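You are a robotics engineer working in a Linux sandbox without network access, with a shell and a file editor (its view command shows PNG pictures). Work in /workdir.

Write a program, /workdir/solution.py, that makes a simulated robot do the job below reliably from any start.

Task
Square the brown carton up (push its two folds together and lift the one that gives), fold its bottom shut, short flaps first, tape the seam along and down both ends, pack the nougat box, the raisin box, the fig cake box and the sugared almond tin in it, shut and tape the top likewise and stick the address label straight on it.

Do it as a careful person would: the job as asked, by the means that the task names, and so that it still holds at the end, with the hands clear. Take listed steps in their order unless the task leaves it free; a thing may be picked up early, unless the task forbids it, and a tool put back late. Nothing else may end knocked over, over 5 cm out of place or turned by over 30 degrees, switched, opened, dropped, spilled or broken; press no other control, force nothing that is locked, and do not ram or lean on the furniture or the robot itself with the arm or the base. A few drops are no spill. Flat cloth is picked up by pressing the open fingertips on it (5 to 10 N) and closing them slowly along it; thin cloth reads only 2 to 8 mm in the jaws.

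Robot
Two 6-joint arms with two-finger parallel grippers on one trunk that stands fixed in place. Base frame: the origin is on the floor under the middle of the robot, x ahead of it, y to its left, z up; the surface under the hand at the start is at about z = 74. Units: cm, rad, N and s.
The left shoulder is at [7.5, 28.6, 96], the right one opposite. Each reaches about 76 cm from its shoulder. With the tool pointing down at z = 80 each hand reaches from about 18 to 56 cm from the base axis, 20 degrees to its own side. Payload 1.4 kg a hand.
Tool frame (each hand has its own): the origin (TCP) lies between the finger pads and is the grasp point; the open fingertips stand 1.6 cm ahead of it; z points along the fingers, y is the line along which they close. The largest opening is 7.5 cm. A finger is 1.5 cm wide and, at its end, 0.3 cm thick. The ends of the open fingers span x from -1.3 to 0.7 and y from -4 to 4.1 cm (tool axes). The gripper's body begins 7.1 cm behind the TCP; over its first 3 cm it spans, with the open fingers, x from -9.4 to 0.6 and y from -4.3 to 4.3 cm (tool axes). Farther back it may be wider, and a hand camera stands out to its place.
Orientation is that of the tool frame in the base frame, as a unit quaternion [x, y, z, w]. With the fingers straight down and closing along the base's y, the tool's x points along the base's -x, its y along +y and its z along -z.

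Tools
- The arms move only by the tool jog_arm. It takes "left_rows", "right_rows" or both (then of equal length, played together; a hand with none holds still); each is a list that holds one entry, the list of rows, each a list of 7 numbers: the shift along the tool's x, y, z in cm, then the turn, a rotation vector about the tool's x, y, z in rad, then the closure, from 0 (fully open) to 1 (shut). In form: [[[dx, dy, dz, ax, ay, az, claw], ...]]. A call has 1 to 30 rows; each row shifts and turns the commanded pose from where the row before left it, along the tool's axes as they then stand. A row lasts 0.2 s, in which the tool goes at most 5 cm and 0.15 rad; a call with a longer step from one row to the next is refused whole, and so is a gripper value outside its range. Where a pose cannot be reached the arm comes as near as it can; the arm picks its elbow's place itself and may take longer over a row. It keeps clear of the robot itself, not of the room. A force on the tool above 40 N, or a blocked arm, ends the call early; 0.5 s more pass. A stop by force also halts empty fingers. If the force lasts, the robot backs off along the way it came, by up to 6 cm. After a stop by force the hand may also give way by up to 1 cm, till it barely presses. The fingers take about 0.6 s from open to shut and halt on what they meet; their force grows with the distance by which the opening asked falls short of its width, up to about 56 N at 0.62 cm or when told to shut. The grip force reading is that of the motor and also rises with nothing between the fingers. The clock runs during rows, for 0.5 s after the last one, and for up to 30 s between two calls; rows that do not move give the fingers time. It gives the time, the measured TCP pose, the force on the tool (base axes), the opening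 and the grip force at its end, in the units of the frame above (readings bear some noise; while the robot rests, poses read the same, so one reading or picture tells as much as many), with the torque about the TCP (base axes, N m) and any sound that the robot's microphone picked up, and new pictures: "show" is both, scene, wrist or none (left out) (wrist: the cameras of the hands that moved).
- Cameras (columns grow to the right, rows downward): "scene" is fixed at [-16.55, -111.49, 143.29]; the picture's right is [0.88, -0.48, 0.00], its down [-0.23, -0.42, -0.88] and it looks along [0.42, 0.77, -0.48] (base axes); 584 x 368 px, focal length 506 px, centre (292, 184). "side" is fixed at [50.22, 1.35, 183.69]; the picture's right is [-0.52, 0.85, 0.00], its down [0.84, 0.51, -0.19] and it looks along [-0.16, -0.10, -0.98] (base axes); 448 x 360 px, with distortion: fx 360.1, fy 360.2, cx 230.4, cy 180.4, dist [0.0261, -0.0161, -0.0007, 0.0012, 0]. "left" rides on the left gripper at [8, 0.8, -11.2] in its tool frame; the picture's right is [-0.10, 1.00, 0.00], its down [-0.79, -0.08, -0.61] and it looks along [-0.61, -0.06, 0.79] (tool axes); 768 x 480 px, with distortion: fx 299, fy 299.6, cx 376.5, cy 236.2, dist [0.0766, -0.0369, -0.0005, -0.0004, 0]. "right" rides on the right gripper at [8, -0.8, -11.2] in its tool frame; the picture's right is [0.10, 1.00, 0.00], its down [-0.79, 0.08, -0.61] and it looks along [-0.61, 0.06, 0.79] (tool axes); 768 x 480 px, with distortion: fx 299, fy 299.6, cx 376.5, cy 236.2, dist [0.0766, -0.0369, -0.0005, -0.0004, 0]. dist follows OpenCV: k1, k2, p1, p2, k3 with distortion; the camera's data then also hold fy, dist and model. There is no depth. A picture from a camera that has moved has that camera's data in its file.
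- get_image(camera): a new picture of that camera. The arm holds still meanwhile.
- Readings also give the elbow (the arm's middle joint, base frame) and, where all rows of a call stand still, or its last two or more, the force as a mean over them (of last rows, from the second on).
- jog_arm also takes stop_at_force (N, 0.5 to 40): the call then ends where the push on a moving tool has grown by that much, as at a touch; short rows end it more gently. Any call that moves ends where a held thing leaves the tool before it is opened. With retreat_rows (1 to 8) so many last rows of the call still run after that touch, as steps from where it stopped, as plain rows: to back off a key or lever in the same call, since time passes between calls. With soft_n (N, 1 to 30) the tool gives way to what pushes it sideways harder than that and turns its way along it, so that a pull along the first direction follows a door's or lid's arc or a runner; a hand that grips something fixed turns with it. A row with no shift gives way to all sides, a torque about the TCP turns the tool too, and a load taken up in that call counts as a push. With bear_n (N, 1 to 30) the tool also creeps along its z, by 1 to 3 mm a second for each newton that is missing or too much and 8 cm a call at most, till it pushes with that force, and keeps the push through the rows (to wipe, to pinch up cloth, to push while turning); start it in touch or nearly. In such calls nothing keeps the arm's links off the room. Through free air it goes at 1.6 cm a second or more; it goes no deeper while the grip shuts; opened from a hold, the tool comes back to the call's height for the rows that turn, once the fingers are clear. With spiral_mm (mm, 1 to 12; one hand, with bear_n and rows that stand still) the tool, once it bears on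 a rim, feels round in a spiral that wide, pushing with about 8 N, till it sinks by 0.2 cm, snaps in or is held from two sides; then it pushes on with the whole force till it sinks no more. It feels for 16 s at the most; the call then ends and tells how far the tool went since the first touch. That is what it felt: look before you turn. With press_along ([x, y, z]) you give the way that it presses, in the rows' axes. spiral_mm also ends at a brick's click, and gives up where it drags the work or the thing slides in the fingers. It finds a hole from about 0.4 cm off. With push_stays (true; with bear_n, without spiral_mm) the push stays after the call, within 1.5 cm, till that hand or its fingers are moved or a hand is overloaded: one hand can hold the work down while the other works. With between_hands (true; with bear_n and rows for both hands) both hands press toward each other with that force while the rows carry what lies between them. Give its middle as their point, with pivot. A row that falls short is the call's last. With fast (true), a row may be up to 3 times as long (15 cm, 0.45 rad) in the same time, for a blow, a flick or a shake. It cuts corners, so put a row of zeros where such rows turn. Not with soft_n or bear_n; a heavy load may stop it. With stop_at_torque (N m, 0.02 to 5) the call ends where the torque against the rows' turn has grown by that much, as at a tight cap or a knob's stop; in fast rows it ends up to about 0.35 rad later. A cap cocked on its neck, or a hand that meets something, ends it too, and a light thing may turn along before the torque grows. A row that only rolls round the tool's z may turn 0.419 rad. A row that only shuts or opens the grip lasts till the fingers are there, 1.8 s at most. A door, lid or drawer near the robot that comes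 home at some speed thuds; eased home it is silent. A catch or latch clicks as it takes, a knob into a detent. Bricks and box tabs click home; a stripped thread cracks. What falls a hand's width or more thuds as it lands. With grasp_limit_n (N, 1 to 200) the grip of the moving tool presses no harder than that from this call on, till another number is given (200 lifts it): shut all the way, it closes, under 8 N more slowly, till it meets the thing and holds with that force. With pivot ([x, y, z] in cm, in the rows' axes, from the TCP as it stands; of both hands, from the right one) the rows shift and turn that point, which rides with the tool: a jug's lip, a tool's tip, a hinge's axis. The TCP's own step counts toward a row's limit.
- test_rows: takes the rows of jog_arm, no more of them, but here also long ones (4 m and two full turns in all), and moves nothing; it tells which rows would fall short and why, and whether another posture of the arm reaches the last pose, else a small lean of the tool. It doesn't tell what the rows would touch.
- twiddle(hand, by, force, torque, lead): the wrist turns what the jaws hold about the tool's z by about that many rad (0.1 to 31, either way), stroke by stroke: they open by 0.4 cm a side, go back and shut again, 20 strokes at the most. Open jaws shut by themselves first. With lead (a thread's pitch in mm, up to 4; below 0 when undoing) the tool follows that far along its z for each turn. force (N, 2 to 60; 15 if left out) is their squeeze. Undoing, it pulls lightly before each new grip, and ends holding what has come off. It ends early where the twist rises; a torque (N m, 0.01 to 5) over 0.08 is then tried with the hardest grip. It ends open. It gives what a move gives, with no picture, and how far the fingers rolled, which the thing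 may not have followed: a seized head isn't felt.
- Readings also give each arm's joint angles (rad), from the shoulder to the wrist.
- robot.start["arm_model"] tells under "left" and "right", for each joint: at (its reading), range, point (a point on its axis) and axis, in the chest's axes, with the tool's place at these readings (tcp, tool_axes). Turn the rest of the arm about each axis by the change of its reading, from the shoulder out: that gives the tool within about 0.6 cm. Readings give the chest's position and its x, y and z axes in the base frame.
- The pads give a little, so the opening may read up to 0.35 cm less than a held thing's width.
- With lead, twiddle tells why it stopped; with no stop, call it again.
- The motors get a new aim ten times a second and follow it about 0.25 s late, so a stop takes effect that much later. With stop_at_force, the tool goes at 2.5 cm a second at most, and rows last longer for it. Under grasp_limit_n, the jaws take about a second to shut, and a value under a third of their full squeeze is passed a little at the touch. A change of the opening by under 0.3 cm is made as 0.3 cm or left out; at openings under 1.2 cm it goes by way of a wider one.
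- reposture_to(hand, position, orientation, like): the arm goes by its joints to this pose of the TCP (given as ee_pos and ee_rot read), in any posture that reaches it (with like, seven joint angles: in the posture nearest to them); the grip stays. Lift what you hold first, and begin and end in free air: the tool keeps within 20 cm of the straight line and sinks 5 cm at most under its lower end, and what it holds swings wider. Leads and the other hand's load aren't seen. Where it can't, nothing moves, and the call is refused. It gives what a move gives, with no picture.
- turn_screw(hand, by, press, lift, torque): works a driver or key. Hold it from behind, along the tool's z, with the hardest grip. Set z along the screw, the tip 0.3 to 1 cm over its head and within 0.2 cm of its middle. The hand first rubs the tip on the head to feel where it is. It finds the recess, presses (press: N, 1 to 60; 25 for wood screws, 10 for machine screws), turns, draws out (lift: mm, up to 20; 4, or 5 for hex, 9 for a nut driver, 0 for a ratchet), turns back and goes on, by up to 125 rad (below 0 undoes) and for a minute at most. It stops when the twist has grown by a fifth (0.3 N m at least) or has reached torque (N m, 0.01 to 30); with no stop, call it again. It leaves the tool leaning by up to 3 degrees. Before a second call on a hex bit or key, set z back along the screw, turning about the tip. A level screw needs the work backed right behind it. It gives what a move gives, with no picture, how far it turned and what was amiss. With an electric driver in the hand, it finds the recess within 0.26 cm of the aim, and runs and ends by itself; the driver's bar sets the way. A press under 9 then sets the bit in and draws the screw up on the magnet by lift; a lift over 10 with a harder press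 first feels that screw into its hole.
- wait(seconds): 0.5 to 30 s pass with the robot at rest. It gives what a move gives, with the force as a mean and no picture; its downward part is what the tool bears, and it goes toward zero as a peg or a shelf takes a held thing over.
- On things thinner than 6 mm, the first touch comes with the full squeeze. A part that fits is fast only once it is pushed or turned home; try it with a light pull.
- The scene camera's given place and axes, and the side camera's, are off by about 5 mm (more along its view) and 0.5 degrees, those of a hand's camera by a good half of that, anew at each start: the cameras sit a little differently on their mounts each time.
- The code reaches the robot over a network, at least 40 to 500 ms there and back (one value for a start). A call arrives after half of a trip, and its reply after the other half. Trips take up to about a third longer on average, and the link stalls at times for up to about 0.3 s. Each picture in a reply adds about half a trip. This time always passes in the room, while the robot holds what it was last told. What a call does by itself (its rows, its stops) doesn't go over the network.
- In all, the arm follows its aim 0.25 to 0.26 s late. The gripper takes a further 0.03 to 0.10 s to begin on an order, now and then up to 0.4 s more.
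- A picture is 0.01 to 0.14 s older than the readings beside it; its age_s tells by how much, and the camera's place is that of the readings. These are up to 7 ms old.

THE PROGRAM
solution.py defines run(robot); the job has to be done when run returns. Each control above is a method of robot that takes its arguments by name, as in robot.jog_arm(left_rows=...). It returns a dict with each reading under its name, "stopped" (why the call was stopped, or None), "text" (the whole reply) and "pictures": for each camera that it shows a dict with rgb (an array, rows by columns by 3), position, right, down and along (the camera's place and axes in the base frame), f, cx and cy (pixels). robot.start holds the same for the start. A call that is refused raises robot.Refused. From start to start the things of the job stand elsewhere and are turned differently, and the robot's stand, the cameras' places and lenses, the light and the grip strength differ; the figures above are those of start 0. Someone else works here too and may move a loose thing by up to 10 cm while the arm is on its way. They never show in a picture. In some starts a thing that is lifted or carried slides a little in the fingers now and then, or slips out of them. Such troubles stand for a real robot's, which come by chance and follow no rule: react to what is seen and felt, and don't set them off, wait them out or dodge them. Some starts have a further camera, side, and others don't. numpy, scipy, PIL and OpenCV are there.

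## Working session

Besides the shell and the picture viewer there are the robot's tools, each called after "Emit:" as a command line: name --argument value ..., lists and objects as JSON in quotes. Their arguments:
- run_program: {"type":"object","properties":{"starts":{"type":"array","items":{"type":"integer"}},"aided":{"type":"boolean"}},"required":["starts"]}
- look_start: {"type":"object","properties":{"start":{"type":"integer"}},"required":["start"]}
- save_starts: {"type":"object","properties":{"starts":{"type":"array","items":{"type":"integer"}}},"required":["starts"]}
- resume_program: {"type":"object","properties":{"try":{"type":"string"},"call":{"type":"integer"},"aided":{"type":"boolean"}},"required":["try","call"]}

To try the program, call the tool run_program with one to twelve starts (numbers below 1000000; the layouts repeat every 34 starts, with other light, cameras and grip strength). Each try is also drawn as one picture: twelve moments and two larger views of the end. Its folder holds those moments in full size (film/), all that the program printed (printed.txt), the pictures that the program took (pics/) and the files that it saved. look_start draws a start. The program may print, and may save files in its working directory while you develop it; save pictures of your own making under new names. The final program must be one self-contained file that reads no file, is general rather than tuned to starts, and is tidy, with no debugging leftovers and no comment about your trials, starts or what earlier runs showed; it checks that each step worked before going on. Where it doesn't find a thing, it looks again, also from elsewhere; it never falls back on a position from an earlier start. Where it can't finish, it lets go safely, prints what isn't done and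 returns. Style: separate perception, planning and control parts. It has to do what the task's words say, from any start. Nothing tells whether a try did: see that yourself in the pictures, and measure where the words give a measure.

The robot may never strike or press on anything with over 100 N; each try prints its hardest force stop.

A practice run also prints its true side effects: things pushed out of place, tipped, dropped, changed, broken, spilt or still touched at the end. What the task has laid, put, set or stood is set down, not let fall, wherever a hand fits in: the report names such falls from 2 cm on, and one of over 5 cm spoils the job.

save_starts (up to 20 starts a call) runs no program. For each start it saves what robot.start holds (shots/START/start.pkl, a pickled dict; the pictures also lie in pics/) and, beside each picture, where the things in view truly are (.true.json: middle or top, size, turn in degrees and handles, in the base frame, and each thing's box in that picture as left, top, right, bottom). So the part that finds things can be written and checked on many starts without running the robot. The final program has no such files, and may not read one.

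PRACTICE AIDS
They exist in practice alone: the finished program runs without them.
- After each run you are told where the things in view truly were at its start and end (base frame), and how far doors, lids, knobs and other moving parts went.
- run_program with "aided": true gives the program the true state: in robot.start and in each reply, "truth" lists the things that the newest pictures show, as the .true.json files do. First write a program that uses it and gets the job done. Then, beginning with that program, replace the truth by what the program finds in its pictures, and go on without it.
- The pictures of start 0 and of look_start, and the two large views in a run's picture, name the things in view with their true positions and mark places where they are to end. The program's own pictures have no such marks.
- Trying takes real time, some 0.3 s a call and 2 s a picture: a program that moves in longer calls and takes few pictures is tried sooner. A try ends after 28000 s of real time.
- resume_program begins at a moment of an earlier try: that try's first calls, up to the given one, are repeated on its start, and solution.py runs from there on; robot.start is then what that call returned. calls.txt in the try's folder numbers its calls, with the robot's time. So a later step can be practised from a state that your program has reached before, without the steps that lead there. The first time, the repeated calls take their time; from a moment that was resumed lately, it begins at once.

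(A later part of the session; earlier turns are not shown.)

```bash
cd /workdir && head -400 src/g_plans.py
```

```text
# ======================================================================================================================
# Planning: the stances of each step, and where on the table they have room
# ======================================================================================================================
EDGE, FINGER_ROOM = vec(0.5, 0, 1.6), 3.6


def footprint(place, length=LENGTH + 2 * BOARD, width=WIDTH + 2 * BOARD):
    """The room over a rectangle on the table."""
    return Block(place, (length, width, 200))


def shortfall(have, need, scale):
    return np.maximum(need - np.ravel(have), 0) / scale


class Plan:
    """A step at a place of the carton (x along it). FREE: the numbers that it may choose, with usual value and leeway."""
    FREE = {}
    OPENING, SPARE, APART, OVERHANG, LEFTMOST = 3.0, 2.4, 3.2, 0.0, 19.0
    thing, lack = 'carton', 0.0

    def __init__(self, place=None, **given):
        self.place = place
        vars(self).update({name: usual for name, (usual, _) in self.FREE.items()}, **given)

    def at(self, place):
        moved = copy.copy(self)
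        moved.place = place
        return moved

    def follow(self, world):
        """Takes over where the thing is now believed to be."""
        self.place = world.place(self.thing)

    def stances(self):
        """Key stances, each a pose or push for one hand or both."""
        return []

    def footprints(self):
        """The room that the carton takes up in this step."""
        return [footprint(self.place)]

    def own(self, hand):
        return hand_balls(self.OPENING)

    def obstacles(self, world):
        return world.blocks(self.thing, *GOODS)

    def wants(self, world):
        """What the stances lack in reach and room; 1 is a slight lack, 4 is none left."""
        stances, blocks, wants, led = self.stances(), self.obstacles(world), [], {}
        for hand in HANDS:
            poses = {i: stance[hand] for i, stance in enumerate(stances) if hand in stance}
            if poses:
                room = Room(world, hand, self.own(hand), blocks)
                q, margins = map(np.array, zip(*map(room.posture, poses.values())))
                led[hand] = dict(zip(poses, q + [strain(hand, pose) for pose in poses.values()]))
                centres, radii = room.balls(q)
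                wants += [shortfall(margins, 0.16, 0.04), shortfall(room.trunk_gaps(np.array(list(led[hand].values()))), 1.5, 0.5),
                          shortfall((distances(blocks, centres).min(-1) - radii).min(1), self.SPARE, self.SPARE / 4),
                          shortfall((centres[..., 2] - TABLE - radii)[:, 19:].min(1), 1.2, 0.3)]
        pairs = [i for i, stance in enumerate(stances) if len(stance) == 2]
        if pairs:
            wants.append(shortfall(arms_apart(*(np.array([led[hand][i] for i in pairs]) for hand in HANDS)), self.APART, 0.6))
        return np.concatenate(wants + [self.crowding(world)])

    def crowding(self, world):
        """What the carton lacks in room among the things, within the table's edges and beside the place for the goods."""
        if not self.footprints():
            return np.zeros(0)
        low = rim(world.blocks('carton', *GOODS))
        low = low[low[:, 2] < TABLE + 9]
        return shortfall([(block.distance(low).min() - 2.4, world.spare(rim([block])).min() + self.OVERHANG,
                           (self.LEFTMOST - rim([block])[:, 1].max()) / 4) for block in self.footprints()], 0, 0.6)

    def taken(self, world):
        """Balls (x, y, z, radius) that the arms take up in this step."""
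        balls = []
        for hand, pose in (item for stance in self.stances() for item in stance.items()):
            room = Room(world, hand, self.own(hand))
            centres, radii = room.balls(room.posture(pose)[0])
            balls.append(np.c_[centres[0], radii])
        return np.vstack(balls)


def tune(world, plans, leeway=()):
    """Sets the plans' free numbers and, given a leeway, their common place (x, y, yaw); gives the worst lack left."""
    free = [(plan, name, *values) for plan in plans for name, values in plan.FREE.items()]
    first, moves = plans[0].place, len(leeway)
    place_of = lambda steps: on_table(*(vec(*first.p[:2], first.yaw) + steps * leeway))

    def residuals(steps):
        for (plan, name, usual, spread), step in zip(free, steps[moves:]):
            setattr(plan, name, usual + spread * step)
        for plan in plans if moves else ():
            plan.place = place_of(steps[:3])
        return np.concatenate([steps] + [plan.wants(world) for plan in plans])

    starts = np.zeros((1, moves + len(free)))
    if moves and residuals(starts[0]).max() > 2:
        grid = np.array([(x, y, turn) for x in np.arange(-1.2, 1.3, 0.4) for y in np.arange(-2.8, 2.9, 0.35) for turn in (-2, -1, 0, 1)])
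        crowded = np.array([max(plan.at(place_of(at)).crowding(world).max() for plan in plans) for at in grid])
        grid = grid[crowded < crowded.min() + 3]
        starts = np.pad(grid[np.random.default_rng(0).permutation(len(grid))[:80]], ((0, 0), (0, len(free))))
        starts = starts[np.argsort([norm(residuals(steps)) for steps in starts])]
    found = []
    while len(starts) and len(found) < 5:
        steps = starts[0]
        starts = starts[norm(starts - steps) > 1.1]
        if len(steps):
            steps = optimize.least_squares(residuals, steps, bounds=(-3, 3), ftol=1e-2, xtol=1e-2, max_nfev=25).x
        found.append(steps)
        if residuals(steps)[len(steps):].max() < 0.8:
            break
    steps = min(found, key=lambda steps: norm(residuals(steps)))
    plans[0].lack = residuals(steps)[len(steps):].max()
    return plans[0].lack


def best_of(world, plans, enough=0.3):
    """The first of the plans that lacks next to nothing, else the one that lacks least."""
    tried = []
    for plan in plans:
        plan.lack = plan.wants(world).max()
        if plan.lack < enough:
            return plan
        tried.append(plan)
    return min(tried, key=lambda plan: plan.lack)


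def suits(world, plan, near=(0.8, 0.05)):
    """Whether the carton stands about as well for the plan where it is as at the plan's place."""
    place = world.place('carton')
    return (place.gap(plan.place) < vec(*near)).all() or tune(world, [plan.at(place)]) < max(1.5, plan.lack + 0.6)


class Moving(Plan):
    """A thing goes over the table from start to the place, in a bow where it needs one."""
    FREE = dict(bow_x=(0, 3), bow_y=(0, 3), bow_turn=(0, 0.1))
    SIZE, OVERHANG = (LENGTH + 2 * BOARD, WIDTH + 2 * BOARD), 2.0
    shares, turning = np.linspace(0, 1, 9)[1:-1], True

    def pose(self, share):
        """The thing at that share of its way."""
        bow, turn = 4 * share * (1 - share), wrap(self.place.yaw - self.start.yaw) * self.turning
        x, y, _ = self.start.toward(self.place, share).p + bow * vec(self.bow_x, self.bow_y, 0)
        return on_table(x, y, self.start.yaw + turn * (share + bow * self.bow_turn))

    def follow(self, world):
        self.start = world.place(self.thing)

    def footprints(self):
        return [footprint(self.pose(share), *self.SIZE) for share in self.shares if 0 < share < 1]


class Sliding(Moving):
    """Fingertips press on the flat carton, at the given points of it, and slide it; one hand alone does not turn it."""
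    OPENING, OVERHANG = 0.0, 7.0
    SIZE, PRESS = (24.6, 37.4), 5.0
    points = {}

    def pressing(self, share, z=0.7, force=0.0):
        stance = {}
        for hand, point in self.points.items():
            side, at = (1 if hand == 'left' else -1), self.pose(share) @ vec(*point, z)
            out, way = at - ARM_BASE[hand], self.pose(share + 0.02) @ vec(*point, z) - at
            own = vec(-0.25, 0.3 * side, 1.6)
            R = rot(Z, heading(out)) @ rot(Y, -np.interp(norm(out[:2]), (44, 68), (22, 54))) @ down(-90 * side)
            stance[hand] = Push(tip_at(at, R, own), force * (0.35 * unit(way) - Z), own)
        return stance

    def stances(self):
        return [self.pressing(share, 0.7, self.PRESS) for share in self.shares] if self.points else []

    def stroke(self, world):
        """The plan for the points under which the carton gets farthest, with the shares of the way that it gets."""
        ring = [vec(x, y) for x in (-9, 0, 9) for y in (-15, -7, 7, 15) if x or abs(y) > 7]
        leftward = lambda point: (self.start.R[:2, :2] @ point)[1]
        options = [dict(left=point, right=-point) for point in sorted(ring, key=leftward, reverse=True) if leftward(point) > 0]
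        options += [{hand: vec(0, 0)} for hand in HANDS]
        worst, turn, strokes = max(tune(world, [self]) + 0.5, 3.0), abs(wrap(self.place.yaw - self.start.yaw)), []
        for points in options:
            stroke, gone, lacks = copy.copy(self), [], []
            stroke.points, stroke.turning = points, len(points) == 2
            for share in np.linspace(0, 1, 9):
                stroke.shares = [share]
                tips = np.array([push @ push.own for push in stroke.pressing(share).values()])
                lacks.append(np.r_[stroke.wants(world), shortfall(world.spare(tips), 3, 0.5)].max())
                if lacks[-1] > worst:
                    break
                gone.append(share)
            stroke.shares = gone
            if len(gone) > 1:
                useful = len(points) == 2 or norm(self.place.p - self.start.p) > 2.5
                strokes.append((gone[-1] * (1 if len(points) == 2 else 0.4 if turn > 3 else 1.1) * useful - 0.02 * max(lacks[:len(gone)]), stroke))
        return max(strokes, key=lambda scored: scored[0])[1] if strokes else None


class Squaring(Plan):
    """The left fingers pin a flap of the flat carton's lower side; the right ones push the right fold in and lift it."""
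    FREE = dict(rim_tilt=(55, 3), pin_tilt=(42, 3), lift_tilt=(8, 7), left_tilt=(69, 3), right_tilt=(69, 3))
    OPENING, AJAR = 0.0, 10
    # The wall's angle; then the pushes toward the hinge and across the wall, the radius, the fingers' lean and their x.
    CRACK = np.array([(0, 3.5, 0, 15.2, 28, -4), (5, 3.5, 1, 15.2, 30, -4), (25, 3, 1, 15.2, 36, -4), (44, 2, 1, 15.0, 42, -4),
                      (62, 1.2, 1.3, 14.6, 46, -4)])
    LIFT = np.array([(5, 0, 0, 14.6, 32, -4), (13, 1.5, 1, 14.1, 42, -4), (25, 1, 1, 13.8, 54, -4), (45, 0.5, 1, 13.4, 60, -3),
                     (65, 0, 1, 12.7, 60, 0.5), (87, 0, 1, 11.7, 54, 4), (138, 0, 1, 11.7, 34, 4)])
    RIM_TIP, LOWER_TIP, LEFT_TIP, RIGHT_TIP = (vec(-0.25, y, 1.6) for y in (FULL_GAP / 2, -FULL_GAP / 2, 0.3, -0.3))

    @property
    def fold(self):
        """On the table under the lower side's right fold, at the bottom flaps' hinge."""
        return self.place @ Pose((-HEIGHT / 2, -3.5, 0))

    def follow(self, world):
        super().follow(world)
        self.opened = 90 - next(iter(world.rest('carton')), 88)

    def rim(self, x, z):
        """The open jaws' lower finger, which is thin enough for the rim that the lower flap shows beyond the upper one."""
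        return self.fold @ tip_at((x, 20, z), rot(Y, -self.rim_tilt) @ down(90), self.RIM_TIP)

    def pin(self, x, z):
        return self.fold @ tip_at((x, 9, z), rot(Y, -self.pin_tilt) @ down(-90), self.LEFT_TIP)

    def raising(self, table, own, angle, force, flat):
        """That point of the right hand with the wall raised so far; flat is the y and z at which it meets the flat fold."""
        inward, across, radius, lean, x = (np.interp(angle, table[:, 0], column) for column in table.T[1:])
        c, s = cos_sin(angle)
        pose = self.fold @ tip_at((x, flat[0] + 15.2 - radius * c, flat[1] + radius * s), rot(X, lean) @ down(0, self.lift_tilt), own)
        return Push(pose, force * self.fold.R @ (vec(0, s, c) * across + vec(0, c, -s) * inward), own)

    def crack(self, angle, force=0.0, flat=(-15.3, 0.3)):
        """The pad of the open jaws' lower finger on the fold."""
        return self.raising(self.CRACK, self.LOWER_TIP, angle, force, flat)

    def lift(self, angle, force=1.0, flat=(-15.3, 0.3)):
        """The shut fingers under the wall."""
        return self.raising(self.LIFT, self.RIGHT_TIP, angle, force, flat)

    def under(self, angle):
        """The shut fingers beside the wall that stands so far up."""
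        return self.lift(max(min(angle, 87) - 9, 5), 0, (-17.2, 0.3))

    def stances(self):
        pinned = Push(self.pin(-6, 0.7), -9 * Z, self.LEFT_TIP)
        sequel = Upending(start=self.fold @ Pose((HEIGHT / 2 + 0.8, LENGTH / 2, 0)), left_tilt=self.left_tilt, right_tilt=self.right_tilt)
        return [dict(left=self.rim(-9.5, 0.2), right=self.crack(0, 0, (-17.5, 0.3))), dict(left=self.rim(-7, 0.2), right=self.crack(56, 1)),
                dict(left=self.pin(-9, 1.5), right=self.under(22)), *sequel.first_stances(),
                *(dict(left=pinned, right=self.lift(angle)) for angle in (25, 45, 87, 138))]

    def footprints(self):
        return [footprint(self.place @ Pose((0.2, 3.9, 0)), 23, 42.8), footprint(self.fold @ Pose((-9, 12, 0)), 3, 8)]


class Upending(Plan):
    """Both hands pinch the side flaps of the lying carton (at start, x away from its mouth) and roll it onto its far end."""
    FREE = dict(left_tilt=(69, 3), right_tilt=(69, 3), left_retilt=(60, 6), right_retilt=(60, 4), bow_x=(0, 3), bow_y=(0, 3))
    HALF, DEPTH, GRIP, LEAN, TURN = SHORT_WALL, 22.3, 6.2, 0, -90
    OPENING = 3.4

    @property
    def mouth(self):
        return self.start @ Pose(X * -10)

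    @property
    def end(self):
        return self.place.spun(self.TURN) @ Pose(X * (self.GRIP + self.HALF - LONG_WALL - SHORT_WALL + BOARD / 2))

    def under(self, turn):
        """On the table between the hands, with the carton rolled so far."""
        share = np.interp(turn, (0, 50, 90), (0, 0.5, 1))
        return self.mouth.toward(self.end, share).shifted(4 * share * (1 - share) * vec(self.bow_x, self.bow_y, 0)) if turn else self.mouth

    def rolled(self, turn, second, lift=0.0, back=0.0):
        """The hands with the carton rolled so far, in their first grip or in their second, which they take at 50 degrees."""
        (c, s), under = cos_sin(turn), self.under(turn)
        tilts = (self.left_retilt + 50, self.right_retilt + 50) if second else (self.left_tilt, self.right_tilt)
        return {hand: (under @ tip_at((0, side * self.HALF, self.DEPTH * s + self.GRIP * c + lift),
                                      rot(Y, turn - tilt) @ rot(X, -side * self.LEAN) @ down())).ahead(-back)
                for hand, side, tilt in zip(HANDS, (1, -1), tilts)}

    def follow(self, world):
        shear = math.radians(world.rest('carton')[0])
        self.start = world.place('carton') @ Pose((0.8, WIDTH / 2 - (self.GRIP - BOARD) * math.tan(shear), 0))

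    def bringings(self, lying, start):
        """Plans for drawing the carton, by one side flap, from where it is lying to a better start."""
        grips = [lying.inv() @ self.mouth @ tip_at((0, side * self.HALF, self.GRIP), down(0, tilt)) for tilt in (62, 70) for side in (1, -1)]
        return (Bringing(start @ self.start.inv() @ lying, start=lying, hand=hand, grip=grip) for hand in HANDS for grip in grips)

    def first_stances(self):
        return [self.rolled(0, False, 0, 3.6)]

    def stances(self):
        return [*self.first_stances(), self.rolled(50, False), self.rolled(50, True), self.rolled(90, True, 1), self.rolled(90, True, 0, 5)]

    def footprints(self):
        """Also the room of what is low of the carton on its way."""
        swept = []
        for turn in (20, 35, 50, 60, 70, 80):
            c, s = cos_sin(turn)
            edge, before, beyond = self.DEPTH * c - self.GRIP * s, min(7 * c / s, 12), min(7 * s / c, 2 * (LONG_WALL + SHORT_WALL - self.HALF) * s)
            swept.append(footprint(self.under(turn) @ Pose(X * (edge + (beyond - before) / 2)), before + beyond, 2 * self.HALF + BOARD))
        return [footprint(self.place), *swept]


class Righting(Upending):
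    """The same for the carton that lies on a short wall with its bottom shut."""
    FREE = dict(Upending.FREE, left_tilt=(60, 4), right_tilt=(60, 4))
    HALF, DEPTH, GRIP, LEAN, TURN = LONG_WALL, 15.2, 11.0, 9, 0

    def follow(self, world):
        self.start = world.place('carton')


class Bringing(Moving):
    """One hand pinches a flap of the open carton and draws the carton along."""
    OPENING = 5.0

    @classmethod
    def options(cls, world, place, hinge):
        course, angles = Moving(place, start=world.place('carton')), world.rest('carton')[1:]
        tune(world, [course])
        flaps = [Pose().spun(90 * flap - 90) @ Pose((0, (SHORT_WALL, LONG_WALL)[flap % 2], hinge), rot(X, angles[flap]))
                 for flap in (1, 3, 0, 2) if angles[flap] < max(30, min(angles) + 1)]
        return (cls(**vars(course), hand=hand, grip=flap @ tip_at(Z * 4.8, down(roll, tilt)))
                for tilt in (15, 30, 0, 45) for flap in flaps for hand in HANDS[::-1] for roll in (0, 180))

    def way(self):
        return [self.pose(share).shifted(Z * 0.35) @ self.grip for share in np.linspace(0, 1, 8)]

    def stances(self):
        way = self.way()
        return [{self.hand: pose} for pose in (way[0].ahead(-5), *way, way[-1].ahead(-5))]


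class Drawing(Bringing):
    """The right hand draws the tape gun (at start) to the place by the end of its handle."""
    OPENING, SPARE = 6.5, 1.0
    thing, hand = 'gun', 'right'

    @classmethod
    def options(cls, place, start):
        return (cls(place, start=start, grip=GUN_ROLLER @ gun_grip(tilt, -25.5)) for tilt in (45, 38, 52))

    def footprints(self):
        return []


class Folding(Plan):
    """Stances on the upper flaps, whose hinges are at the given height. Flaps 0 to 3 are those at +x, +y, -x and -y."""
    BENT = 24

    @property
    def across(self):
        return self.place.spun(-90)

    def long_pinch(self, flap, angle, lead=0.0, up=0.0):
        """The right hand's pinch on the end of a long flap that is bent in so far."""
        side = flap - 2
        tilt = 75 if flap == 3 and self.hinge == BOTTOM_UP else 68
        hinge = self.across @ Pose((LONG_WALL * side, -8.9 if flap == 3 else -7.8, self.hinge), rot(Y, -angle * side))
        return hinge @ tip_at((0, 0, 4.3 + up), rot(Y, -lead * side) @ down(90, tilt))

    def leaving(self, flap):
        """The way of the opened fingers off a long flap that has sprung back."""
        return [self.long_pinch(flap, 41, 0, 1.5).ahead(-2), self.long_pinch(flap, 40, 0, 4.5).ahead(-3.6)]

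    def pair(self, frame, half, hinge, x, orientations, angle, force, out, up):
        """Both hands' open jaws on the backs of the flaps at the frame's left and right, which are folded so far.
        The fingers' ends roll from one corner to the other, since slipping would drag the carton."""
        (c, s), rolled = cos_sin(angle), 1.5 * ramp(angle, 30, 60)
        own, radius = vec(rolled - 1, 0, 1.6), 6.4 - rolled
        point = lambda side: (x, side * (half + out - radius * s + 0.2 * c), hinge + up + radius * c + 0.2 * s)
        force = force * ramp(angle, 25, 50)
        return {hand: Push(frame @ tip_at(point(side), R, own), frame.R @ vec(0, -side * c, -s) * force, own)
                for hand, side, R in zip(HANDS, (1, -1), orientations)}


class Tucking(Folding):
    """With the carton across: the short flaps are creased and folded, and the near long flap is bent over them."""
    FREE = dict(crease_tilt=(36, 6), left_lean=(22, 7), right_lean=(3, 7), left_tilt=(36, 5), hold_lean=(10, 6))
    creasers = {0: 'left', 2: 'left'}

    def short_pinch(self, flap, angle, back=0.0):
        side = 1 - flap
        hinge = self.across @ Pose((1.8, SHORT_WALL * side, self.hinge - HINGE_DROP), rot(X, angle * side))
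        return (hinge @ tip_at((0, 0, 4.8), down(0, self.crease_tilt))).ahead(-back)

    def shorts(self, angle, force=0.0, out=0.0, up=0.0):
        orientations = rot(Y, -self.left_lean) @ down(-90, self.left_tilt), rot(Y, -self.right_lean) @ down(90, 45)
        return self.pair(self.across, SHORT_WALL, self.hinge - HINGE_DROP, 0, orientations, angle, force, out, up)

    def hold(self, x, y, z, lean=0.0):
        """The left fingers' slanted edge laid over both short flaps."""
        return self.across @ tip_at((x, y, self.hinge + z), rot(Y, -self.hold_lean - lean) @ rot(X, -44) @ down(90), vec(-1, 0, 1.6))
```

```bash
cd /workdir && tail -n +401 src/g_plans.py
```

```text
    def stances(self):
        return [*({hand: self.short_pinch(flap, *at)} for flap, hand in self.creasers.items() for at in ((0, 5.8), (0, 0), (52, 0))),
                self.shorts(22, 0, 4.5, 1), self.shorts(55, 3.1), self.shorts(120, 3.1),
                dict(left=self.hold(2.5, 14, 5, 15), right=self.long_pinch(1, 0)), dict(left=self.hold(3, -6, 4.5)),
                dict(left=Push(self.hold(3.2, -6, -1.2), -2.5 * Z), right=self.long_pinch(1, 38, 2)),
                *(dict(right=self.long_pinch(*at).ahead(-back)) for at, back in (((1, 0), 6.5), ((1, 70, 2), 0), ((3, 0, 6), 6.5), ((3, 0), 0)))]


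def gun_grip(tilt, along):
    """The right hand's pose on the gun's handle, from the roller."""
    c, s = cos_sin(tilt)
    return Pose((along, HANDLE_Y, -0.4), aim(vec(s, 0, -c), vec(-1, 0, -1)))


class Sealing(Folding):
    """With the carton lengthwise: the second long flap is bent, both are folded and held, and the tape is rolled on."""
    FREE = dict(lean=(20, 6), weigh_tilt=(48, 3), weigh_x=(-6.5, 0.6), weigh_yaw=(-14, 6), grip_tilt=(30, 6), grip_along=(-18.6, 1.0),
                shift=(7, 3), side_lean=(40, 5))
    ROLLER, HALFWAY, WEIGHT, APART = 1.25, 3.0, 15.0, 4.6
    END = SHORT_WALL + BOARD / 2 + ROLLER
    GUN_BALLS = np.array([(0, 0, 1.5, 1.7), (0, 0, -1.5, 1.7), (-4, 2, 0, 3.5), (-10.1, 5.7, 0, 6.2), (-20, 3, 0, 2), (-26.5, 3, 0, 2.3)])
    held = None

    @property
    def grip(self):
        return self.held or gun_grip(self.grip_tilt, self.grip_along)

    def follow(self, world):
        super().follow(world)
        self.held = (world.place('gun') @ GUN_ROLLER).inv() if 'gun' in world.held else None

    @property
    def pushed(self):
        return self.at(self.place @ Pose(X * self.shift))

    @property
    def leg(self):
        """How far the roller goes down an end wall; the top's tape keeps to the wall's upper half."""
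        return 4.3 if self.hinge == TOP_UP else 5.3

    @property
    def drag(self):
        """What it takes to slide the carton, which is packed once its top is up."""
        return 2.8 if self.hinge == TOP_UP else 0.6

    def longs(self, angle, force=0.0, out=0.0, up=0.0):
        orientations = [rot(Y, -self.lean) @ down(-90 * side, 47) for side in (1, -1)]
        return self.pair(self.place, LONG_WALL, self.hinge, -2, orientations, angle, force, out, up)

    def weigh(self, z, force=0.0, back=0.0, aside=0.0):
        """The left hand's open jaws astride the seam, near its near end."""
        pose = self.place @ tip_at((self.weigh_x - back, aside, self.hinge + z), down(self.weigh_yaw, self.weigh_tilt), EDGE)
        return Push(pose, -Z * force, EDGE)

    def release(self):
        return [self.weigh(1), self.weigh(2.5, 0, 2.5), self.weigh(4, 0, 3, 13)]

    def side_hold(self, z, force=0.0):
        """The left fingertips' outer side, which grips well, on the lid beside the tape; it also pulls against the roller."""
        R, own = rot(Z, -74) @ rot(Y, -self.side_lean) @ down(90), vec(-0.25, 0.3, 1.6)
        return Push(self.place @ tip_at((-4.5, 4.4, self.hinge + z), R, own), self.place.R @ vec(-0.2, 0, -1) * force, own)

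    def roller(self, x, z, slope, ahead=0.0, press=0.0):
        """The right hand with the gun's roller over the seam, z above the lid, and the handle so far from upright."""
        c, s = cos_sin(slope)
        frame = Pose((x, 0, self.hinge + 0.2 + z), np.column_stack([(s, 0, -c), (c, 0, s), -Y]))
        return Push(self.place @ frame @ self.grip, self.place.R @ vec(ahead, 0, -press), self.grip.inv().p)

    def gun_fetches(self, place):
        """Plans for taking the gun from the place, and from ever nearer ones at which it points more away from the arm."""
        outward = unit((place.p - ARM_BASE['right']) * (1, 1, 0))
        turn = wrap(heading(outward) - place.yaw)
        return (Fetching(place.shifted(-outward * by).spun(np.clip(turn, -4 * by, 4 * by)), thing='gun', hand='right',
                         grip=GUN_ROLLER @ self.grip) for by in (0, 2, 3, 4, 5, 6, 8, 10))

    def gun_load(self):
        return np.c_[self.grip.inv() @ self.GUN_BALLS[:, :3], self.GUN_BALLS[:, 3]]

    def stances(self):
        end, pushed, weigh = self.END, self.pushed, self.weigh(0.2, self.WEIGHT)
        hold, slid, halfway = pushed.side_hold(0.2, self.WEIGHT), self.at(self.place @ Pose(X * -0.4)), self.roller(self.HALFWAY, self.ROLLER, 17, 0, 6)
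        return [dict(right=self.long_pinch(3, 0)), dict(right=self.long_pinch(3, 70, 2)), dict(right=self.leaving(3)[-1]),
                self.longs(22, 0, 4.5, 1), self.longs(60, 6), self.longs(84, 6), dict(left=self.weigh(7)),
                dict(left=weigh, right=self.roller(end + 1.0, -self.leg, 10)),
                dict(left=weigh, right=self.roller(end, -self.leg, 10, -4.5)), dict(left=weigh, right=self.roller(end - 2.7, self.ROLLER, 33, 0, 4)),
                *(dict(left=pose, right=halfway) for pose in (weigh, *self.release()[:2])),
                dict(left=self.release()[2], right=slid.roller(2 - end, self.ROLLER, 42, 0, 5)),
                dict(right=slid.roller(-end - 0.5, -1.6, 43)), dict(left=hold, right=pushed.roller(-end - 1, -2, 55)),
                dict(left=hold, right=pushed.roller(-end, -self.leg, 55, 6)), dict(left=hold, right=pushed.roller(-end - 3.8, -self.leg, 35)),
                *self.sequel(pushed.place @ Pose(X * 1.0)).first_stances()]

    def footprints(self):
        return [footprint(self.place), footprint(self.pushed.place @ Pose(X * 1.5))]

    def obstacles(self, world):
        return world.blocks('carton', 'gun', *GOODS)

    def wants(self, world):
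        balls = hand_balls(FULL_GAP)
        centres = GUN_ROLLER @ self.grip @ balls[:, :3]
        off_reel = (gun_blocks(Pose())[0].distance(centres) - balls[:, 3]).min() if not self.held else 1
        return np.r_[super().wants(world), shortfall(centres[-1, 2], 3.6, 0.3), shortfall(off_reel, 0.3, 0.15)]


class Toppling(Plan):
    """The open jaws' outer pads squeeze the upturned carton (at start) near its near end and lift it; it swings onto its far wall."""
    FREE = dict(first_tilt=(68, 4), last_tilt=(20, 7))
    OPENING = FULL_GAP
    INSET, GRIP = 3.0, 12.5

    @classmethod
    def starting(cls, start):
        return cls(start=start)

    def follow(self, world):
        self.start = world.place('carton')

    def hands(self, frame, share, out=0.0, force=0.0, back=0.0):
        R = rot(Y, -self.first_tilt - (self.last_tilt - self.first_tilt) * share)
        stance = {}
        for hand, side in zip(HANDS, (1, -1)):
            own = vec(-0.25, 3.75 * side, 1.5)
            pose = frame @ tip_at(Y * side * (LONG_WALL + BOARD / 2 + out), R @ rot(X, -42 * side) @ down(), own)
            stance[hand] = Push(pose.ahead(-back), -frame.R[:, 1] * side * force, own)
        return stance

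    def taking(self, *how):
        return self.hands(self.start @ Pose((self.INSET - SHORT_WALL - BOARD / 2, 0, self.GRIP)), 0, *how)

    def hanging(self, share, ahead, z, *how):
        """On the way to, or at, the place where the carton is to lie."""
        under = (self.start @ Pose(X * (self.INSET - SHORT_WALL - BOARD / 2))).toward(self.place @ Pose(X * (ahead - 1.3)), share)
        return self.hands(under.shifted(Z * z), share, *how)

    def lifting(self, share, force):
        top = math.hypot(2 * SHORT_WALL + BOARD - self.INSET, self.GRIP) + 2.0
        return self.hanging(share, 5.5, self.GRIP + (top - self.GRIP) * share, 0, force)

    def lowering(self, ahead, z, *how):
        return self.hanging(1, ahead, 2 * SHORT_WALL + BOARD - self.INSET + z, *how)

    def first_stances(self):
        return [self.taking(0.8, 0, 5), self.taking(0, 6)]

    def stances(self):
        sequel = Righting(start=self.place @ Pose(X * -2.8))
        return [*self.first_stances(), self.lifting(0.5, 6), self.lifting(1, 6), self.lowering(0, 0, 0, 6), self.lowering(0, 0, 1, 0, 6),
                *sequel.first_stances()]

    def footprints(self):
        return [footprint(self.place @ Pose(X * -3.6), 17.4), footprint(self.place @ Pose(X * 4), 20)]


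def label_pinch(x, z, yaw, roll, tilt=68):
    return tip_at((x, 0, z), down(yaw, tilt) @ rot(Z, roll))


class Peeling(Plan):
    """The left hand pinches the end of the label that sticks out of the feeder, and lifts it off."""
    FREE = dict(tilt=(68, 6), yaw=(0, 8), back=(1.0, 0.25))
    thing = 'feeder'

    def pinch(self, back=0.0, up=0.0):
        return self.place @ label_pinch(1.6 - LABEL[0] / 2 - back, FEEDER_HEIGHT + up, self.yaw, self.roll, self.tilt)

    def way(self):
        return [self.pinch(back * self.back, up) for back, up in ((0.6, 1), (2.1, 3.5), (4.1, 7.5), (7.1, 11.5))]

    def stances(self):
        return [dict(left=pose) for pose in (self.pinch(5.5, 1), self.pinch(), *self.way())]

    def obstacles(self, world):
        return world.blocks('feeder')

    def footprints(self):
        return []


class Labelling(Plan):
    """The left hand lays the label on the shut carton's left flap; the right fingers pin it and sweep it flat."""
    FREE = dict(sweep_yaw=(55, 10))
    SPOT = Pose((0, 3.0, TOP_UP + 0.25))
    yaw, roll = 0.0, 90

    def lay(self, x, z):
        return self.place @ self.SPOT @ label_pinch(x, z, self.yaw, self.roll)

    def sweep(self, x, z, force=0.0, aside=0.0):
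        return Push(self.place @ self.SPOT @ tip_at((x, -aside, z), down(self.sweep_yaw, 42), EDGE), -Z * force, EDGE)

    def stances(self):
        return [dict(left=self.lay(-2.6, 8), right=self.sweep(4, 4, 0, 9)), dict(left=self.lay(-4.3, 0.9), right=self.sweep(3.5, 0, 5)),
                dict(left=self.lay(-9.9, 3.5), right=self.sweep(0, 0, 5)), dict(right=self.sweep(-5, 0, 5))]

    first_stances = stances


def goods_grip(name, along, tilt):
    """The left hand's pose on one of the goods, from its foot."""
    return tip_at((along, 0, max(0.9, GOODS[name][0][2] - (2.4 if name == TIN else 2.1))), down(0, tilt))


def goods_load(name, grip):
    length, width, height = GOODS[name][0]
    return np.array([(*(grip.inv() @ vec(x, 0, height / 2)), math.hypot(width, height) / 2 + 0.3)
                     for x in vec(-1, 0, 1) * (length - width) / 2])


def claim(world, name):
    """The room that one of the goods needs for the fingers that take it."""
    length, width, _ = GOODS[name][0]
    size = (width + 6, width + 6, 50) if name == TIN else (length + 3, width + 2 * FINGER_ROOM, 50)
    return Block(world.place(name), size)


class Fetching(Plan):
    """A hand takes a thing from the place, or sets it down there; grip is its pose from the thing."""
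    OPENING, SPARE = FULL_GAP, 1.0
    hand, twist = 'left', Pose()

    @classmethod
    def options(cls, world, thing, grips):
        """For each grip and each turn that leaves the thing alike; last, a little askew, so that the jaws turn the thing."""
        place = world.place(thing)
        facing = heading(place.p - ARM_BASE['left']) - place.yaw
        spins = sorted(range(0, 360, 15 if thing == TIN else 180), key=lambda spin: abs(wrap(spin - facing)))
        for skew, grip, spin in itertools.product((0,) if thing == TIN else (0, 15, -15), grips, spins):
            twist = Pose().spun(spin) @ Pose(X * grip.p[0]).spun(skew) @ Pose(X * -grip.p[0])
            yield cls(place @ twist, thing=thing, grip=grip, twist=twist)

    @property
    def pose(self):
        return self.place @ self.grip

    @property
    def hover(self):
        return self.pose.shifted(Z * 3).ahead(-4)

    def follow(self, world):
        self.place = world.place(self.thing) @ self.twist

    def stances(self):
        return [{self.hand: pose} for pose in (self.pose, self.hover, self.pose.shifted(Z * 7))]

    def obstacles(self, world):
        return world.blocks(self.thing)

    def footprints(self):
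        return []


class Packing(Plan):
    """The left hand sets the goods side by side on the carton's floor."""
    # For each, in packing order: its x, y and lean as it is let go, and the grip's place along it and tilt.
    SLOTS = {'nougat box': (-3.5, -4.0, -15, 0.8, -13), 'fig cake box': (-4.7, 1.7, -4, 0.6, -18),
             'raisin box': (4.7, 1.7, -5, 0.6, -17), TIN: (6.2, -3.9, -14, 0, -24)}
    OPENING, SWING = 6.0, 14
    held = {}

    def follow(self, world):
        super().follow(world)
        self.held = {name: world.place(name).inv() for name in world.held if world.swing(name) <= self.SWING}

    def grip(self, name):
        return self.held.get(name) or goods_grip(name, *self.SLOTS[name][3:])

    def way(self, name):
        """The thing's foot, from above the flaps down to its slot."""
        x, y, lean = self.SLOTS[name][:3]
        side = -1.5 + 0.35 * (y + 1.5) + lean * 0.07
        steps = [(-2.5, 22.3, -22), (-2.5, 19.3, -22), (side - 0.5, 12, min(lean, -10)), (side + 0.3, 8.5, min(lean, -5)),
                 (y, 4.2 if name == TIN else 3.6, lean), (y, 0.5, lean)]
        return [self.place @ Pose((x, y, z + abs(cos_sin(lean)[1]) * 2.6), rot(X, lean) @ rot(Z, 180 * (x > 0))) for y, z, lean in steps]

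    def stances(self):
        return [dict(left=foot @ self.grip(name)) for name in self.SLOTS for foot in self.way(name)[1:]]


class Schedule:
    """The plans of all the steps, each at the place where it has most room, and the part of the table that they need."""

    def __init__(self, world):
        def placed(leeway, *plans):
            tune(world, plans, vec(*leeway))
            return plans[0]

        self.square = placed((8, 10, 12), Squaring(on_table(49.5, -9, 0)))
        self.upend = Upending(start=self.square.fold @ Pose((HEIGHT / 2 + 0.8, LENGTH / 2, 0)))
        self.tuck = {BOTTOM_UP: placed((5, 5, 8), Tucking(on_table(41.5, -3.5, 64), hinge=BOTTOM_UP), self.upend),
                     TOP_UP: placed((5, 5, 8), Tucking(on_table(41.5, -3.5, 64), hinge=TOP_UP))}
        self.seal = {BOTTOM_UP: placed((5, 6, 10), Sealing(on_table(46, -11, 0), hinge=BOTTOM_UP, sequel=Toppling.starting)),
                     TOP_UP: placed((5, 6, 10), Sealing(on_table(47, -12, 0), hinge=TOP_UP, sequel=Labelling))}
        self.topple = placed((5, 6, 10), Toppling(on_table(51, -4, 0), start=self.seal[BOTTOM_UP].pushed.place @ Pose(X)))
        self.right = placed((5, 6, 10), Righting(on_table(44, -4, 10), start=self.topple.place))
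        self.pack = placed((6, 8, 12), Packing(on_table(40, -2.5, 55)))
        self.slide = placed((), Sliding(self.square.place, start=world.place('carton')))
        plans = [self.square, self.upend, *self.tuck.values(), *self.seal.values(), self.topple, self.right, self.pack]
        moves = [(self.right, self.pack), (self.pack, self.tuck[TOP_UP])] + [(self.tuck[hinge], self.seal[hinge]) for hinge in self.tuck]
        moves = [placed((), Moving(b.place, start=a.place, shares=(0.25, 0.5, 0.75))) for a, b in moves]
        self.footprints = [block for plan in plans + moves + [self.slide] for block in plan.footprints()]
        balls = np.vstack([plan.taken(world) for plan in plans])
        self.balls = balls[balls[:, 2] - balls[:, 3] < TABLE + 9]

    def room(self, points):
        """From the points to what the carton and the arms will take up."""
        arms = spatial.distance.cdist(points.reshape(-1, 3), self.balls[:, :3]) - self.balls[:, 3]
        return np.minimum(distances(self.footprints, points).min(-1), arms.min(1).reshape(points.shape[:-1]))

    def packing_grip(self, world, name):
        return best_of(world, Fetching.options(world, name, [self.pack.grip(name)]))

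    def in_the_way(self, world, name):
        return self.room(rim(world.blocks_of(name))).min() < 2.0

    def parking(self, world, name, for_long):
        """The plan for setting the thing in the hand down at a free place, if possible one from which it can be packed."""
        grip, later = world.place(name).inv(), copy.deepcopy(world)
        if for_long:
            later.expect('carton', self.pack.place, shape=partial(standing_carton, TOP_UP), rest=np.zeros(5))
        best = None
        for lack, spot in self.spots(world, name, math.degrees(math.acos(-grip.R[2, 2])), for_long):
            if best and best.lack < lack + 0.3:
                break
            put = Fetching(spot, thing=name, grip=grip)
            later.expect(name, spot, rest=())
            again = min(self.packing_grip(later, name).lack, 4 if for_long else 99)
            put.lack = max(lack, put.wants(world).max(), again * (0.35 if for_long else 1))
            best = put if not best or put.lack < best.lack else best
        return best

    def spots(self, world, name, tilt, for_long):
        """Places for a thing that is held with that tilt, with what they lack: the best, and those toward the corner, first."""
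        length, width, height = GOODS[name][0]
        grid = np.stack(np.meshgrid(np.arange(20, 66.0), np.arange(2, 62.0), np.arange(-90, 91, 30)), -1).reshape(-1, 3)
        out = grid[:, :2] - ARM_BASE['left'][:2]
        reach, askew = norm(out), abs(np.degrees(np.arctan2(out[:, 1], out[:, 0])) - grid[:, 2])
        fits = (reach > 24 + 0.2 * tilt) & (reach < 45 + 0.4 * tilt) & (askew < 95 - 1.2 * tilt)
        places = [on_table(*spot) for spot in grid[fits]]
        outline = np.array([(u * length / 2, v * width / 2, 1) for u in np.linspace(-1, 1, 5) for v in (-1, 0, 1)])
        fingers = np.array([(x, v * (width / 2 + FINGER_ROOM), 1) for x in (-2.5, 0, 2.5) for v in (-1, 1)])
        outline, fingers = (np.array([place @ points for place in places]) for points in (outline, fingers))
        others = world.blocks(name, 'carton') if for_long else world.blocks(name)
        claims = [claim(world, thing) for thing in GOODS if thing in world.shapes and thing != name]
        lacks = [(1.5 - world.spare(outline).min(1)) / 0.5, (2 - distances(others, outline).min((1, 2))) / 0.5,
                 -distances(others, fingers).min((1, 2)) / 0.4, np.clip(reach[fits] - 44, 0, 1.2)]
        lacks += [-block.distance(outline).min(1) / 0.4 for block in claims]
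        if for_long:
            lacks.append((3 - self.room(outline + Z * (height - 1)).min(1)) / 0.7)
        lacks = np.max(lacks, 0)
        order = np.argsort(lacks + (grid[fits] @ vec(1, -1, 0) * for_long + askew[fits] / 10) / 200)
        return [(lacks[i], places[i]) for i in order[:200]]
```

```bash
cd /workdir && cat src/h_rig.py src/i_eyes.py
```

```text
# ======================================================================================================================
# Control: the arms and the cameras
# ======================================================================================================================
class Trouble(Exception):
    """A step has not gone as it should."""


def check(condition, trouble):
    if not condition:
        raise Trouble(trouble)


class Aim:
    """What an arm is asked for in one row: a reading, the joints' lead for its push, and the closure."""

    def __init__(self, pose, lead, claw):
        self.pose, self.lead, self.claw = pose, lead, claw
        self.command, self.drift, self.trim = pose, np.zeros(6), np.zeros(3)


class Arm:
    """One arm's readings, and the commands that bring its soft, rubbing joints where they are wanted."""
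    unsure = False

    def __init__(self, hand):
        self.hand, self.aim, self.point = hand, None, TIP
        self.weight, self.weight_at, self.load = 0.0, TIP, np.zeros((0, 4))

    def read(self, reply):
        self.at = Pose(reply[self.hand + '_ee_pos'], Rotation.from_quat(reply[self.hand + '_ee_rot']).as_matrix())
        self.force, self.gap = np.array(reply[self.hand + '_contact_force'], float), reply[self.hand + '_finger_gap']
        if self.aim is None:
            self.aim = Aim(self.at, np.zeros(6), float(np.clip(1 - self.gap / FULL_GAP, 0, 1)))

    def carry(self, weight=0.0, at=TIP, balls=np.zeros((0, 4))):
        self.weight, self.weight_at, self.load = weight, at, balls

    def forget(self):
        """The robot has set its command to about where the tool is."""
        self.aim, self.unsure = Aim(self.at, np.zeros(6), self.aim.claw), True

    def rebase(self):
        """In free air: takes the robot's command to be the one that holds the tool where it is."""
        lead = self.aim.command.shifted(-self.aim.trim) @ self.aim.pose.inv()
        self.aim.pose, self.aim.command, self.aim.trim = self.at, lead @ self.at, np.zeros(3)

    @property
    def error(self):
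        """From the fingertips, or the point that works, to where it should be."""
        return self.aim.pose @ self.point - self.at @ self.point

    def command(self, aims):
        """Works out each aim's command, which leads the joints by their friction, the load and the push."""
        last, q_last = self.aim, solve_arm(self.hand, self.aim.pose)[0]
        for aim_ in aims:
            q = solve_arm(self.hand, aim_.pose)[0]
            aim_.drift = np.clip(last.drift + (q - q_last) / 0.004, -1, 1)
            aim_.trim = last.trim * math.exp(-norm(aim_.pose.p - last.pose.p) / 15)
            friction = vec(0.004, 0.006 + 0.0002 * norm((aim_.pose.p - ARM_BASE[self.hand])[:2]), 0.009, 0.007, 0.008, 0.006)
            lead = friction * aim_.drift + aim_.lead + strain(self.hand, Push(aim_.pose, Z * self.weight, self.weight_at))
            led = tool_pose(self.hand, q + lead) @ tool_pose(self.hand, q).inv() @ aim_.pose
            aim_.command = within_reach(self.hand, led.shifted(aim_.trim))
            last, q_last = aim_, q
        return aims


class Rig:
    """Both arms and the cameras. Poses are the true ones; the world knows how they read."""

    def __init__(self, robot, world):
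        self.robot, self.world, self.heard = robot, world, ''
        self.arms = {hand: Arm(hand) for hand in HANDS}
        self.take(robot.start)
        pictures = robot.start['pictures']
        self.fixed_cameras = [name for name in pictures if name not in HANDS]
        self.mounts = {hand: View(hand, pictures[hand]).pose.inv() @ self.arms[hand].at for hand in HANDS}

    def take(self, reply):
        if 'left_ee_pos' in reply:
            for arm in self.arms.values():
                arm.read(reply)
        self.heard += str(reply.get('heard') or '')
        return reply

    def call(self, name, **arguments):
        try:
            return self.take(getattr(self.robot, name)(**arguments))
        except self.robot.Refused as refusal:
            raise Trouble(f'the robot refused a call ({refusal})') from None

    def wait(self, seconds):
        self.call('wait', seconds=seconds)

    def view(self, name, picture=None):
        """A new picture of that camera, or a given one, made ready for fitting."""
        view = View(name, picture or self.call('get_image', camera=name)['pictures'][name])
        view.arms = [block for hand in HANDS for block in arm_blocks(hand, self.at(hand), self.arms[hand].gap)]
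        if name in HANDS:
            view.tool = view.pose @ self.mounts[name]
            seen_from = view.tool @ self.at(name).inv()
            view.arms = [block.moved(seen_from) for block in view.arms]
        self.world.balance(view)
        return view

    def at(self, hand):
        return self.world.tool(hand, self.arms[hand].at)

    def goal(self, hand):
        return self.world.tool(hand, self.arms[hand].aim.pose)

    def gap(self, hand):
        return self.arms[hand].gap

    def move(self, left=None, right=None, speed=8.0, rest=1, **options):
        """Follows waypoints: each a pose or push, a closure, or a pair of both. Then rests for some rows."""
        ways = {hand: way if isinstance(way, list) else [way] for hand, way in zip(HANDS, (left, right)) if way is not None}
        tracks = {hand: [self.arms[hand].aim] for hand in ways}
        for i in range(max(map(len, ways.values()))):
            ends = {hand: self.next_aim(hand, tracks[hand][-1], way[i] if i < len(way) else ()) for hand, way in ways.items()}
            count = math.ceil(max(self.rows_between(tracks[hand][-1], end, speed) for hand, end in ends.items()))
            for hand, end in ends.items():
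                start = tracks[hand][-1]
                tracks[hand] += [Aim(start.pose.toward(end.pose, t), start.lead + (end.lead - start.lead) * t, end.claw)
                                 for t in np.linspace(0, 1, count + 1)[1:]]
        self.play({hand: track[1:] for hand, track in tracks.items()}, rest, options)

    def both(self, stances, **how):
        self.move([stance['left'] for stance in stances], [stance['right'] for stance in stances], **how)

    def next_aim(self, hand, last, waypoint):
        pose, lead, claw = last.pose, last.lead, last.claw
        for part in waypoint if isinstance(waypoint, tuple) else (waypoint,):
            if isinstance(part, Pose):
                pose, lead = self.world.reading(hand, part), strain(hand, part)
            else:
                claw = float(part)
        return Aim(pose, lead, claw)

    @staticmethod
    def rows_between(start, end, speed):
        distance, angle = start.pose.gap(end.pose)
        return max(1, 5 * distance / speed - 1e-6, angle / 0.1, abs(end.lead - start.lead).max() / 0.02)

    def play(self, tracks, rest, options):
        """Sends the aims as rows, both hands' together, in calls of 30 at most."""
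        tracks = {hand: self.arms[hand].command(track + [copy.copy(track[-1]) for _ in range(rest)]) for hand, track in tracks.items()}
        steps, last = [], {hand: self.arms[hand].aim for hand in tracks}
        for aims in (dict(zip(tracks, row)) for row in zip(*tracks.values())):
            count = math.ceil(max(1, *(np.max(last[hand].command.gap(aims[hand].command) / vec(4.9, 0.148)) for hand in aims)))
            for t in np.linspace(0, 1, count + 1)[1:]:
                steps.append({hand: copy.copy(aims[hand]) for hand in aims})
                for hand in aims:
                    steps[-1][hand].command = last[hand].command.toward(aims[hand].command, t)
            last = aims
        for part in np.array_split(steps, math.ceil(len(steps) / 30)):
            self.jog(part, options)

    def jog(self, steps, options):
        rows = {}
        for hand in steps[0]:
            aims = [self.arms[hand].aim] + [step[hand] for step in steps]
            changes = [(a.command.inv() @ b.command, b.claw) for a, b in zip(aims, aims[1:])]
            rows[hand + '_rows'] = [[[*map(float, d.p), *map(float, rotvec(d.R)), claw] for d, claw in changes]]
        reply = self.call('jog_arm', **rows, **options)
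        for hand, aim_ in steps[-1].items():
            self.arms[hand].aim = aim_
        short = {hand: norm(self.arms[hand].error) for hand in steps[0] if hand + ' hand out of reach' in reply['text']}
        for hand in HANDS if reply['stopped'] else short:
            self.arms[hand].forget()
        check(not reply['stopped'], reply['stopped'])
        check(max(short.values(), default=0) < 2.5, 'a hand fell short of its goal')

    def grip(self, force, *hands):
        """Shuts the jaws."""
        self.move(**dict.fromkeys(hands, 1), rest=6, grasp_limit_n=force)

    def settle(self, *hands, within=0.15, tries=2):
        """In free air: trims the commands till the tools stand at their goals; after overshooting, by less."""
        before = dict.fromkeys(hands, np.zeros(3))
        for _ in range(tries):
            errors = {hand: self.arms[hand].error for hand in hands if within < norm(self.arms[hand].error) < 2.2}
            for hand, error in errors.items():
                gain = 1 if before[hand] @ error >= 0 else norm(before[hand]) / (norm(before[hand]) + norm(error))
                self.arms[hand].aim.trim = self.arms[hand].aim.trim + gain * error
            before.update(errors)
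            if errors:
                self.move(**dict.fromkeys(errors, ()))

    def reach(self, speed=6.0, **ways):
        """Moves through free air and settles."""
        self.move(**ways, speed=speed)
        self.settle(*ways)

    def track(self, tries=3, within=0.5, speed=6.0, **goals):
        """In touch: goes to the goals and leans the commands on till the tools are there; gives the error left."""
        for _ in range(tries):
            self.move(**goals, speed=speed)
            error = max(norm(self.arms[hand].error) for hand in goals)
            for hand in goals:
                self.arms[hand].aim.trim = self.arms[hand].aim.trim + 0.8 * self.arms[hand].error
            if error < within:
                break
        return error

    def relax(self, *hands):
        """Takes back what tracking has added to the commands."""
        for hand in hands:
            self.arms[hand].aim.trim = np.zeros(3)

    def lift(self, height, *hands):
        """Stops pushing, where the tools have got to, and raises them."""
        self.relax(*hands)
        self.move(**{hand: [self.at(hand).shifted(Z * z) for z in (0.4, height)] for hand in hands})

    def room(self, hand, gap=None, save=()):
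        """The arm's room, with its jaws that far open, among the things, save the named ones, and beside the other arm."""
        balls = lambda arm, opening=None: np.r_[hand_balls(arm.gap if opening is None or arm.weight else opening), arm.load]
        idle = Room(self.world, other(hand), balls(self.arms[other(hand)]))
        centres, radii = idle.balls(solve_arm(other(hand), self.arms[other(hand)].at)[0])
        return Room(self.world, hand, balls(self.arms[hand], gap), self.world.blocks(*save), (centres[0], radii))

    def apart(self, hand, goal):
        """The room between the arms if this one went to the goal."""
        reads = {side: self.world.reading(hand, goal) if side == hand else self.arms[side].at for side in HANDS}
        return arms_apart(*(solve_arm(side, read)[0] for side, read in reads.items()))[0]

    def travel(self, hand, goal, claw=None, save=()):
        """Goes to the goal by a way that keeps clear of everything."""
        arm = self.arms[hand]
        if arm.unsure:
            arm.rebase()
        claw = arm.aim.claw if claw is None else claw
        room = self.room(hand, FULL_GAP * (1 - claw), save)
        read = self.world.reading(hand, goal)
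        start, (end, stretch) = solve_arm(hand, arm.aim.pose)[0], solve_arm(hand, read)
        check(min(stretch, *(end - JOINT_LOW), *(JOINT_HIGH - end)) > 0, f'the {hand} hand cannot reach its place')
        path = next(filter(None, (room.route(start, end, spare) for spare in (5, 3, 1.5, 0.6))), None)
        check(path, f'there is no way for the {hand} hand')
        self.play({hand: [Aim(pose, np.zeros(6), claw) for pose in room.paced(path)]}, 1, {})
        if arm.unsure or 2 < norm(arm.error) < 5:
            arm.rebase()
            arm.unsure = False
            self.move(**{hand: goal})

    def feel(self, hand, way, reach):
        """Creeps along a line till something holds the tool back, and gives the pose on the line at which it does."""
        arm, start, idle = self.arms[hand], self.goal(hand), self.arms[hand].force
        for gone in np.arange(0.25, reach, 0.25):
            if arm.error @ way < 0.36:
                arm.aim.trim = arm.aim.trim + 0.7 * (arm.error - way * (arm.error @ way))
            self.move(**{hand: start.shifted(way * gone)}, speed=2.5)
            if arm.error @ way > 0.6 or (idle - arm.force) @ way > 3.5:
                return self.goal(hand).shifted(-way * (arm.error @ way))
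        raise Trouble(f'the {hand} hand felt nothing')

    def skim(self, hand, way, reach, hover):
        """Touches the table, then creeps along just over it; gives the pose at which an edge stops it, or None."""
        arm = self.arms[hand]
        self.settle(hand)
        idle, gone = arm.force, 0.0
        start = self.feel(hand, -Z, 3.0).shifted(Z * hover)
        self.move(**{hand: [start.shifted(Z * 0.8), start.shifted(Z * 0.15)]}, speed=4)
        for _ in range(math.ceil(reach / 0.3) + 6):
            load, error = arm.force - idle, start.shifted(way * gone) @ TIP - self.at(hand) @ TIP
            if load[2] > 4 and error[2] > 0.12:
                arm.aim.trim = arm.aim.trim + Z * 0.3
            elif gone > 0.5 and (error @ way > 0.7 or -load @ way > 3.5):
                return start.shifted(way * (gone - error @ way))
            else:
                arm.aim.trim = arm.aim.trim + Z * 0.7 * (error[2] if gone else error[2] + 0.1)
                gone += 0.3
            if gone > reach:
                break
            self.move(**{hand: start.shifted(way * gone)}, speed=2.5)
        return None


def look_pose(hand, x, y, z, yaw, tilt, roll):
    """A pose of the left hand from which it looks over the table, or the like one of the right hand."""
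    side = 1 if hand == 'left' else -1
    return tip_at((x, side * (y + 4) - 4, z), down(side * yaw, tilt) @ rot(Z, side * roll))


class Eyes:
    """Takes pictures, from the places that it takes, and brings the world up to date with them."""
    REST = (28, 30, 101, -15, 18, 0)
    ROUNDS = ([(36, 28, 97, 0, 8, 0), (38, 24, 95, -20, 20, 70), (47, 14, 95, -22, 42, 0), (40, 18, 96, -10, 15, -70), REST],
              [(46, 36, 99, 5, 30, 0), (44, 8, 99, -25, 25, -40), (32, 14, 97, -20, 2, 30), REST])

    def __init__(self, rig, world):
        self.rig, self.world = rig, world

    def rest(self, *hands):
        for hand in hands:
            if not self.resting(hand):
                self.rig.travel(hand, look_pose(hand, *self.REST))

    def resting(self, hand):
        return norm(self.rig.goal(hand).p - look_pose(hand, *self.REST).p) < 2

    def views(self, *hands):
        return [self.rig.view(name) for name in (*hands, *self.rig.fixed_cameras)]

    def see(self, name, *hands, guesses=()):
        """Looks at a thing with these hands' cameras and the fixed ones; gives the views, or None if it does not show."""
        views = self.views(*hands)
        return views if self.world.update(views, name, guesses) else None

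    def seek(self, name, guesses=()):
        """Looks for a thing from one place after another, with the hands that are empty."""
        hands = [hand for hand in HANDS if not self.rig.arms[hand].weight]
        for look in (self.REST, *self.ROUNDS[0][:-1], *self.ROUNDS[1][:-1]):
            for hand in hands:
                with contextlib.suppress(Trouble):
                    self.rig.travel(hand, look_pose(hand, *look[:2], max(look[2], 101), *look[3:]), 0)
            if self.see(name, *hands, guesses=guesses):
                return
        raise Trouble(f'the {name} is not to be seen')

    def survey(self):
        """Finds all the things, and on the way learns how far the hands are from their readings."""
        rig, world = self.rig, self.world
        first = [rig.view(name, picture) for name, picture in rig.robot.start['pictures'].items()]
        for name in ('carton', 'table', 'poster'):
            world.find(first, name)
        for looks in self.ROUNDS:
            views = {hand: [] for hand in HANDS}
            for look in looks:
                for hand in HANDS[::-1]:
                    rig.travel(hand, look_pose(hand, *look), 0)
                    views[hand].append(rig.view(hand))
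                if world.shapes:
                    world.learn(world.fit([views[hand][-1] for hand in HANDS], list(world.shapes)))
            fixed = self.views()
            for name in (name for name in LOOKS if name not in world.shapes):
                world.find(views['left' if name in ('table', 'feeder', *GOODS) else 'right'] + fixed, name)
            if len(world.shapes) == len(LOOKS):
                world.floor = TABLE
                return
        raise Trouble('not found: ' + ', '.join(name for name in LOOKS if name not in world.shapes))
```

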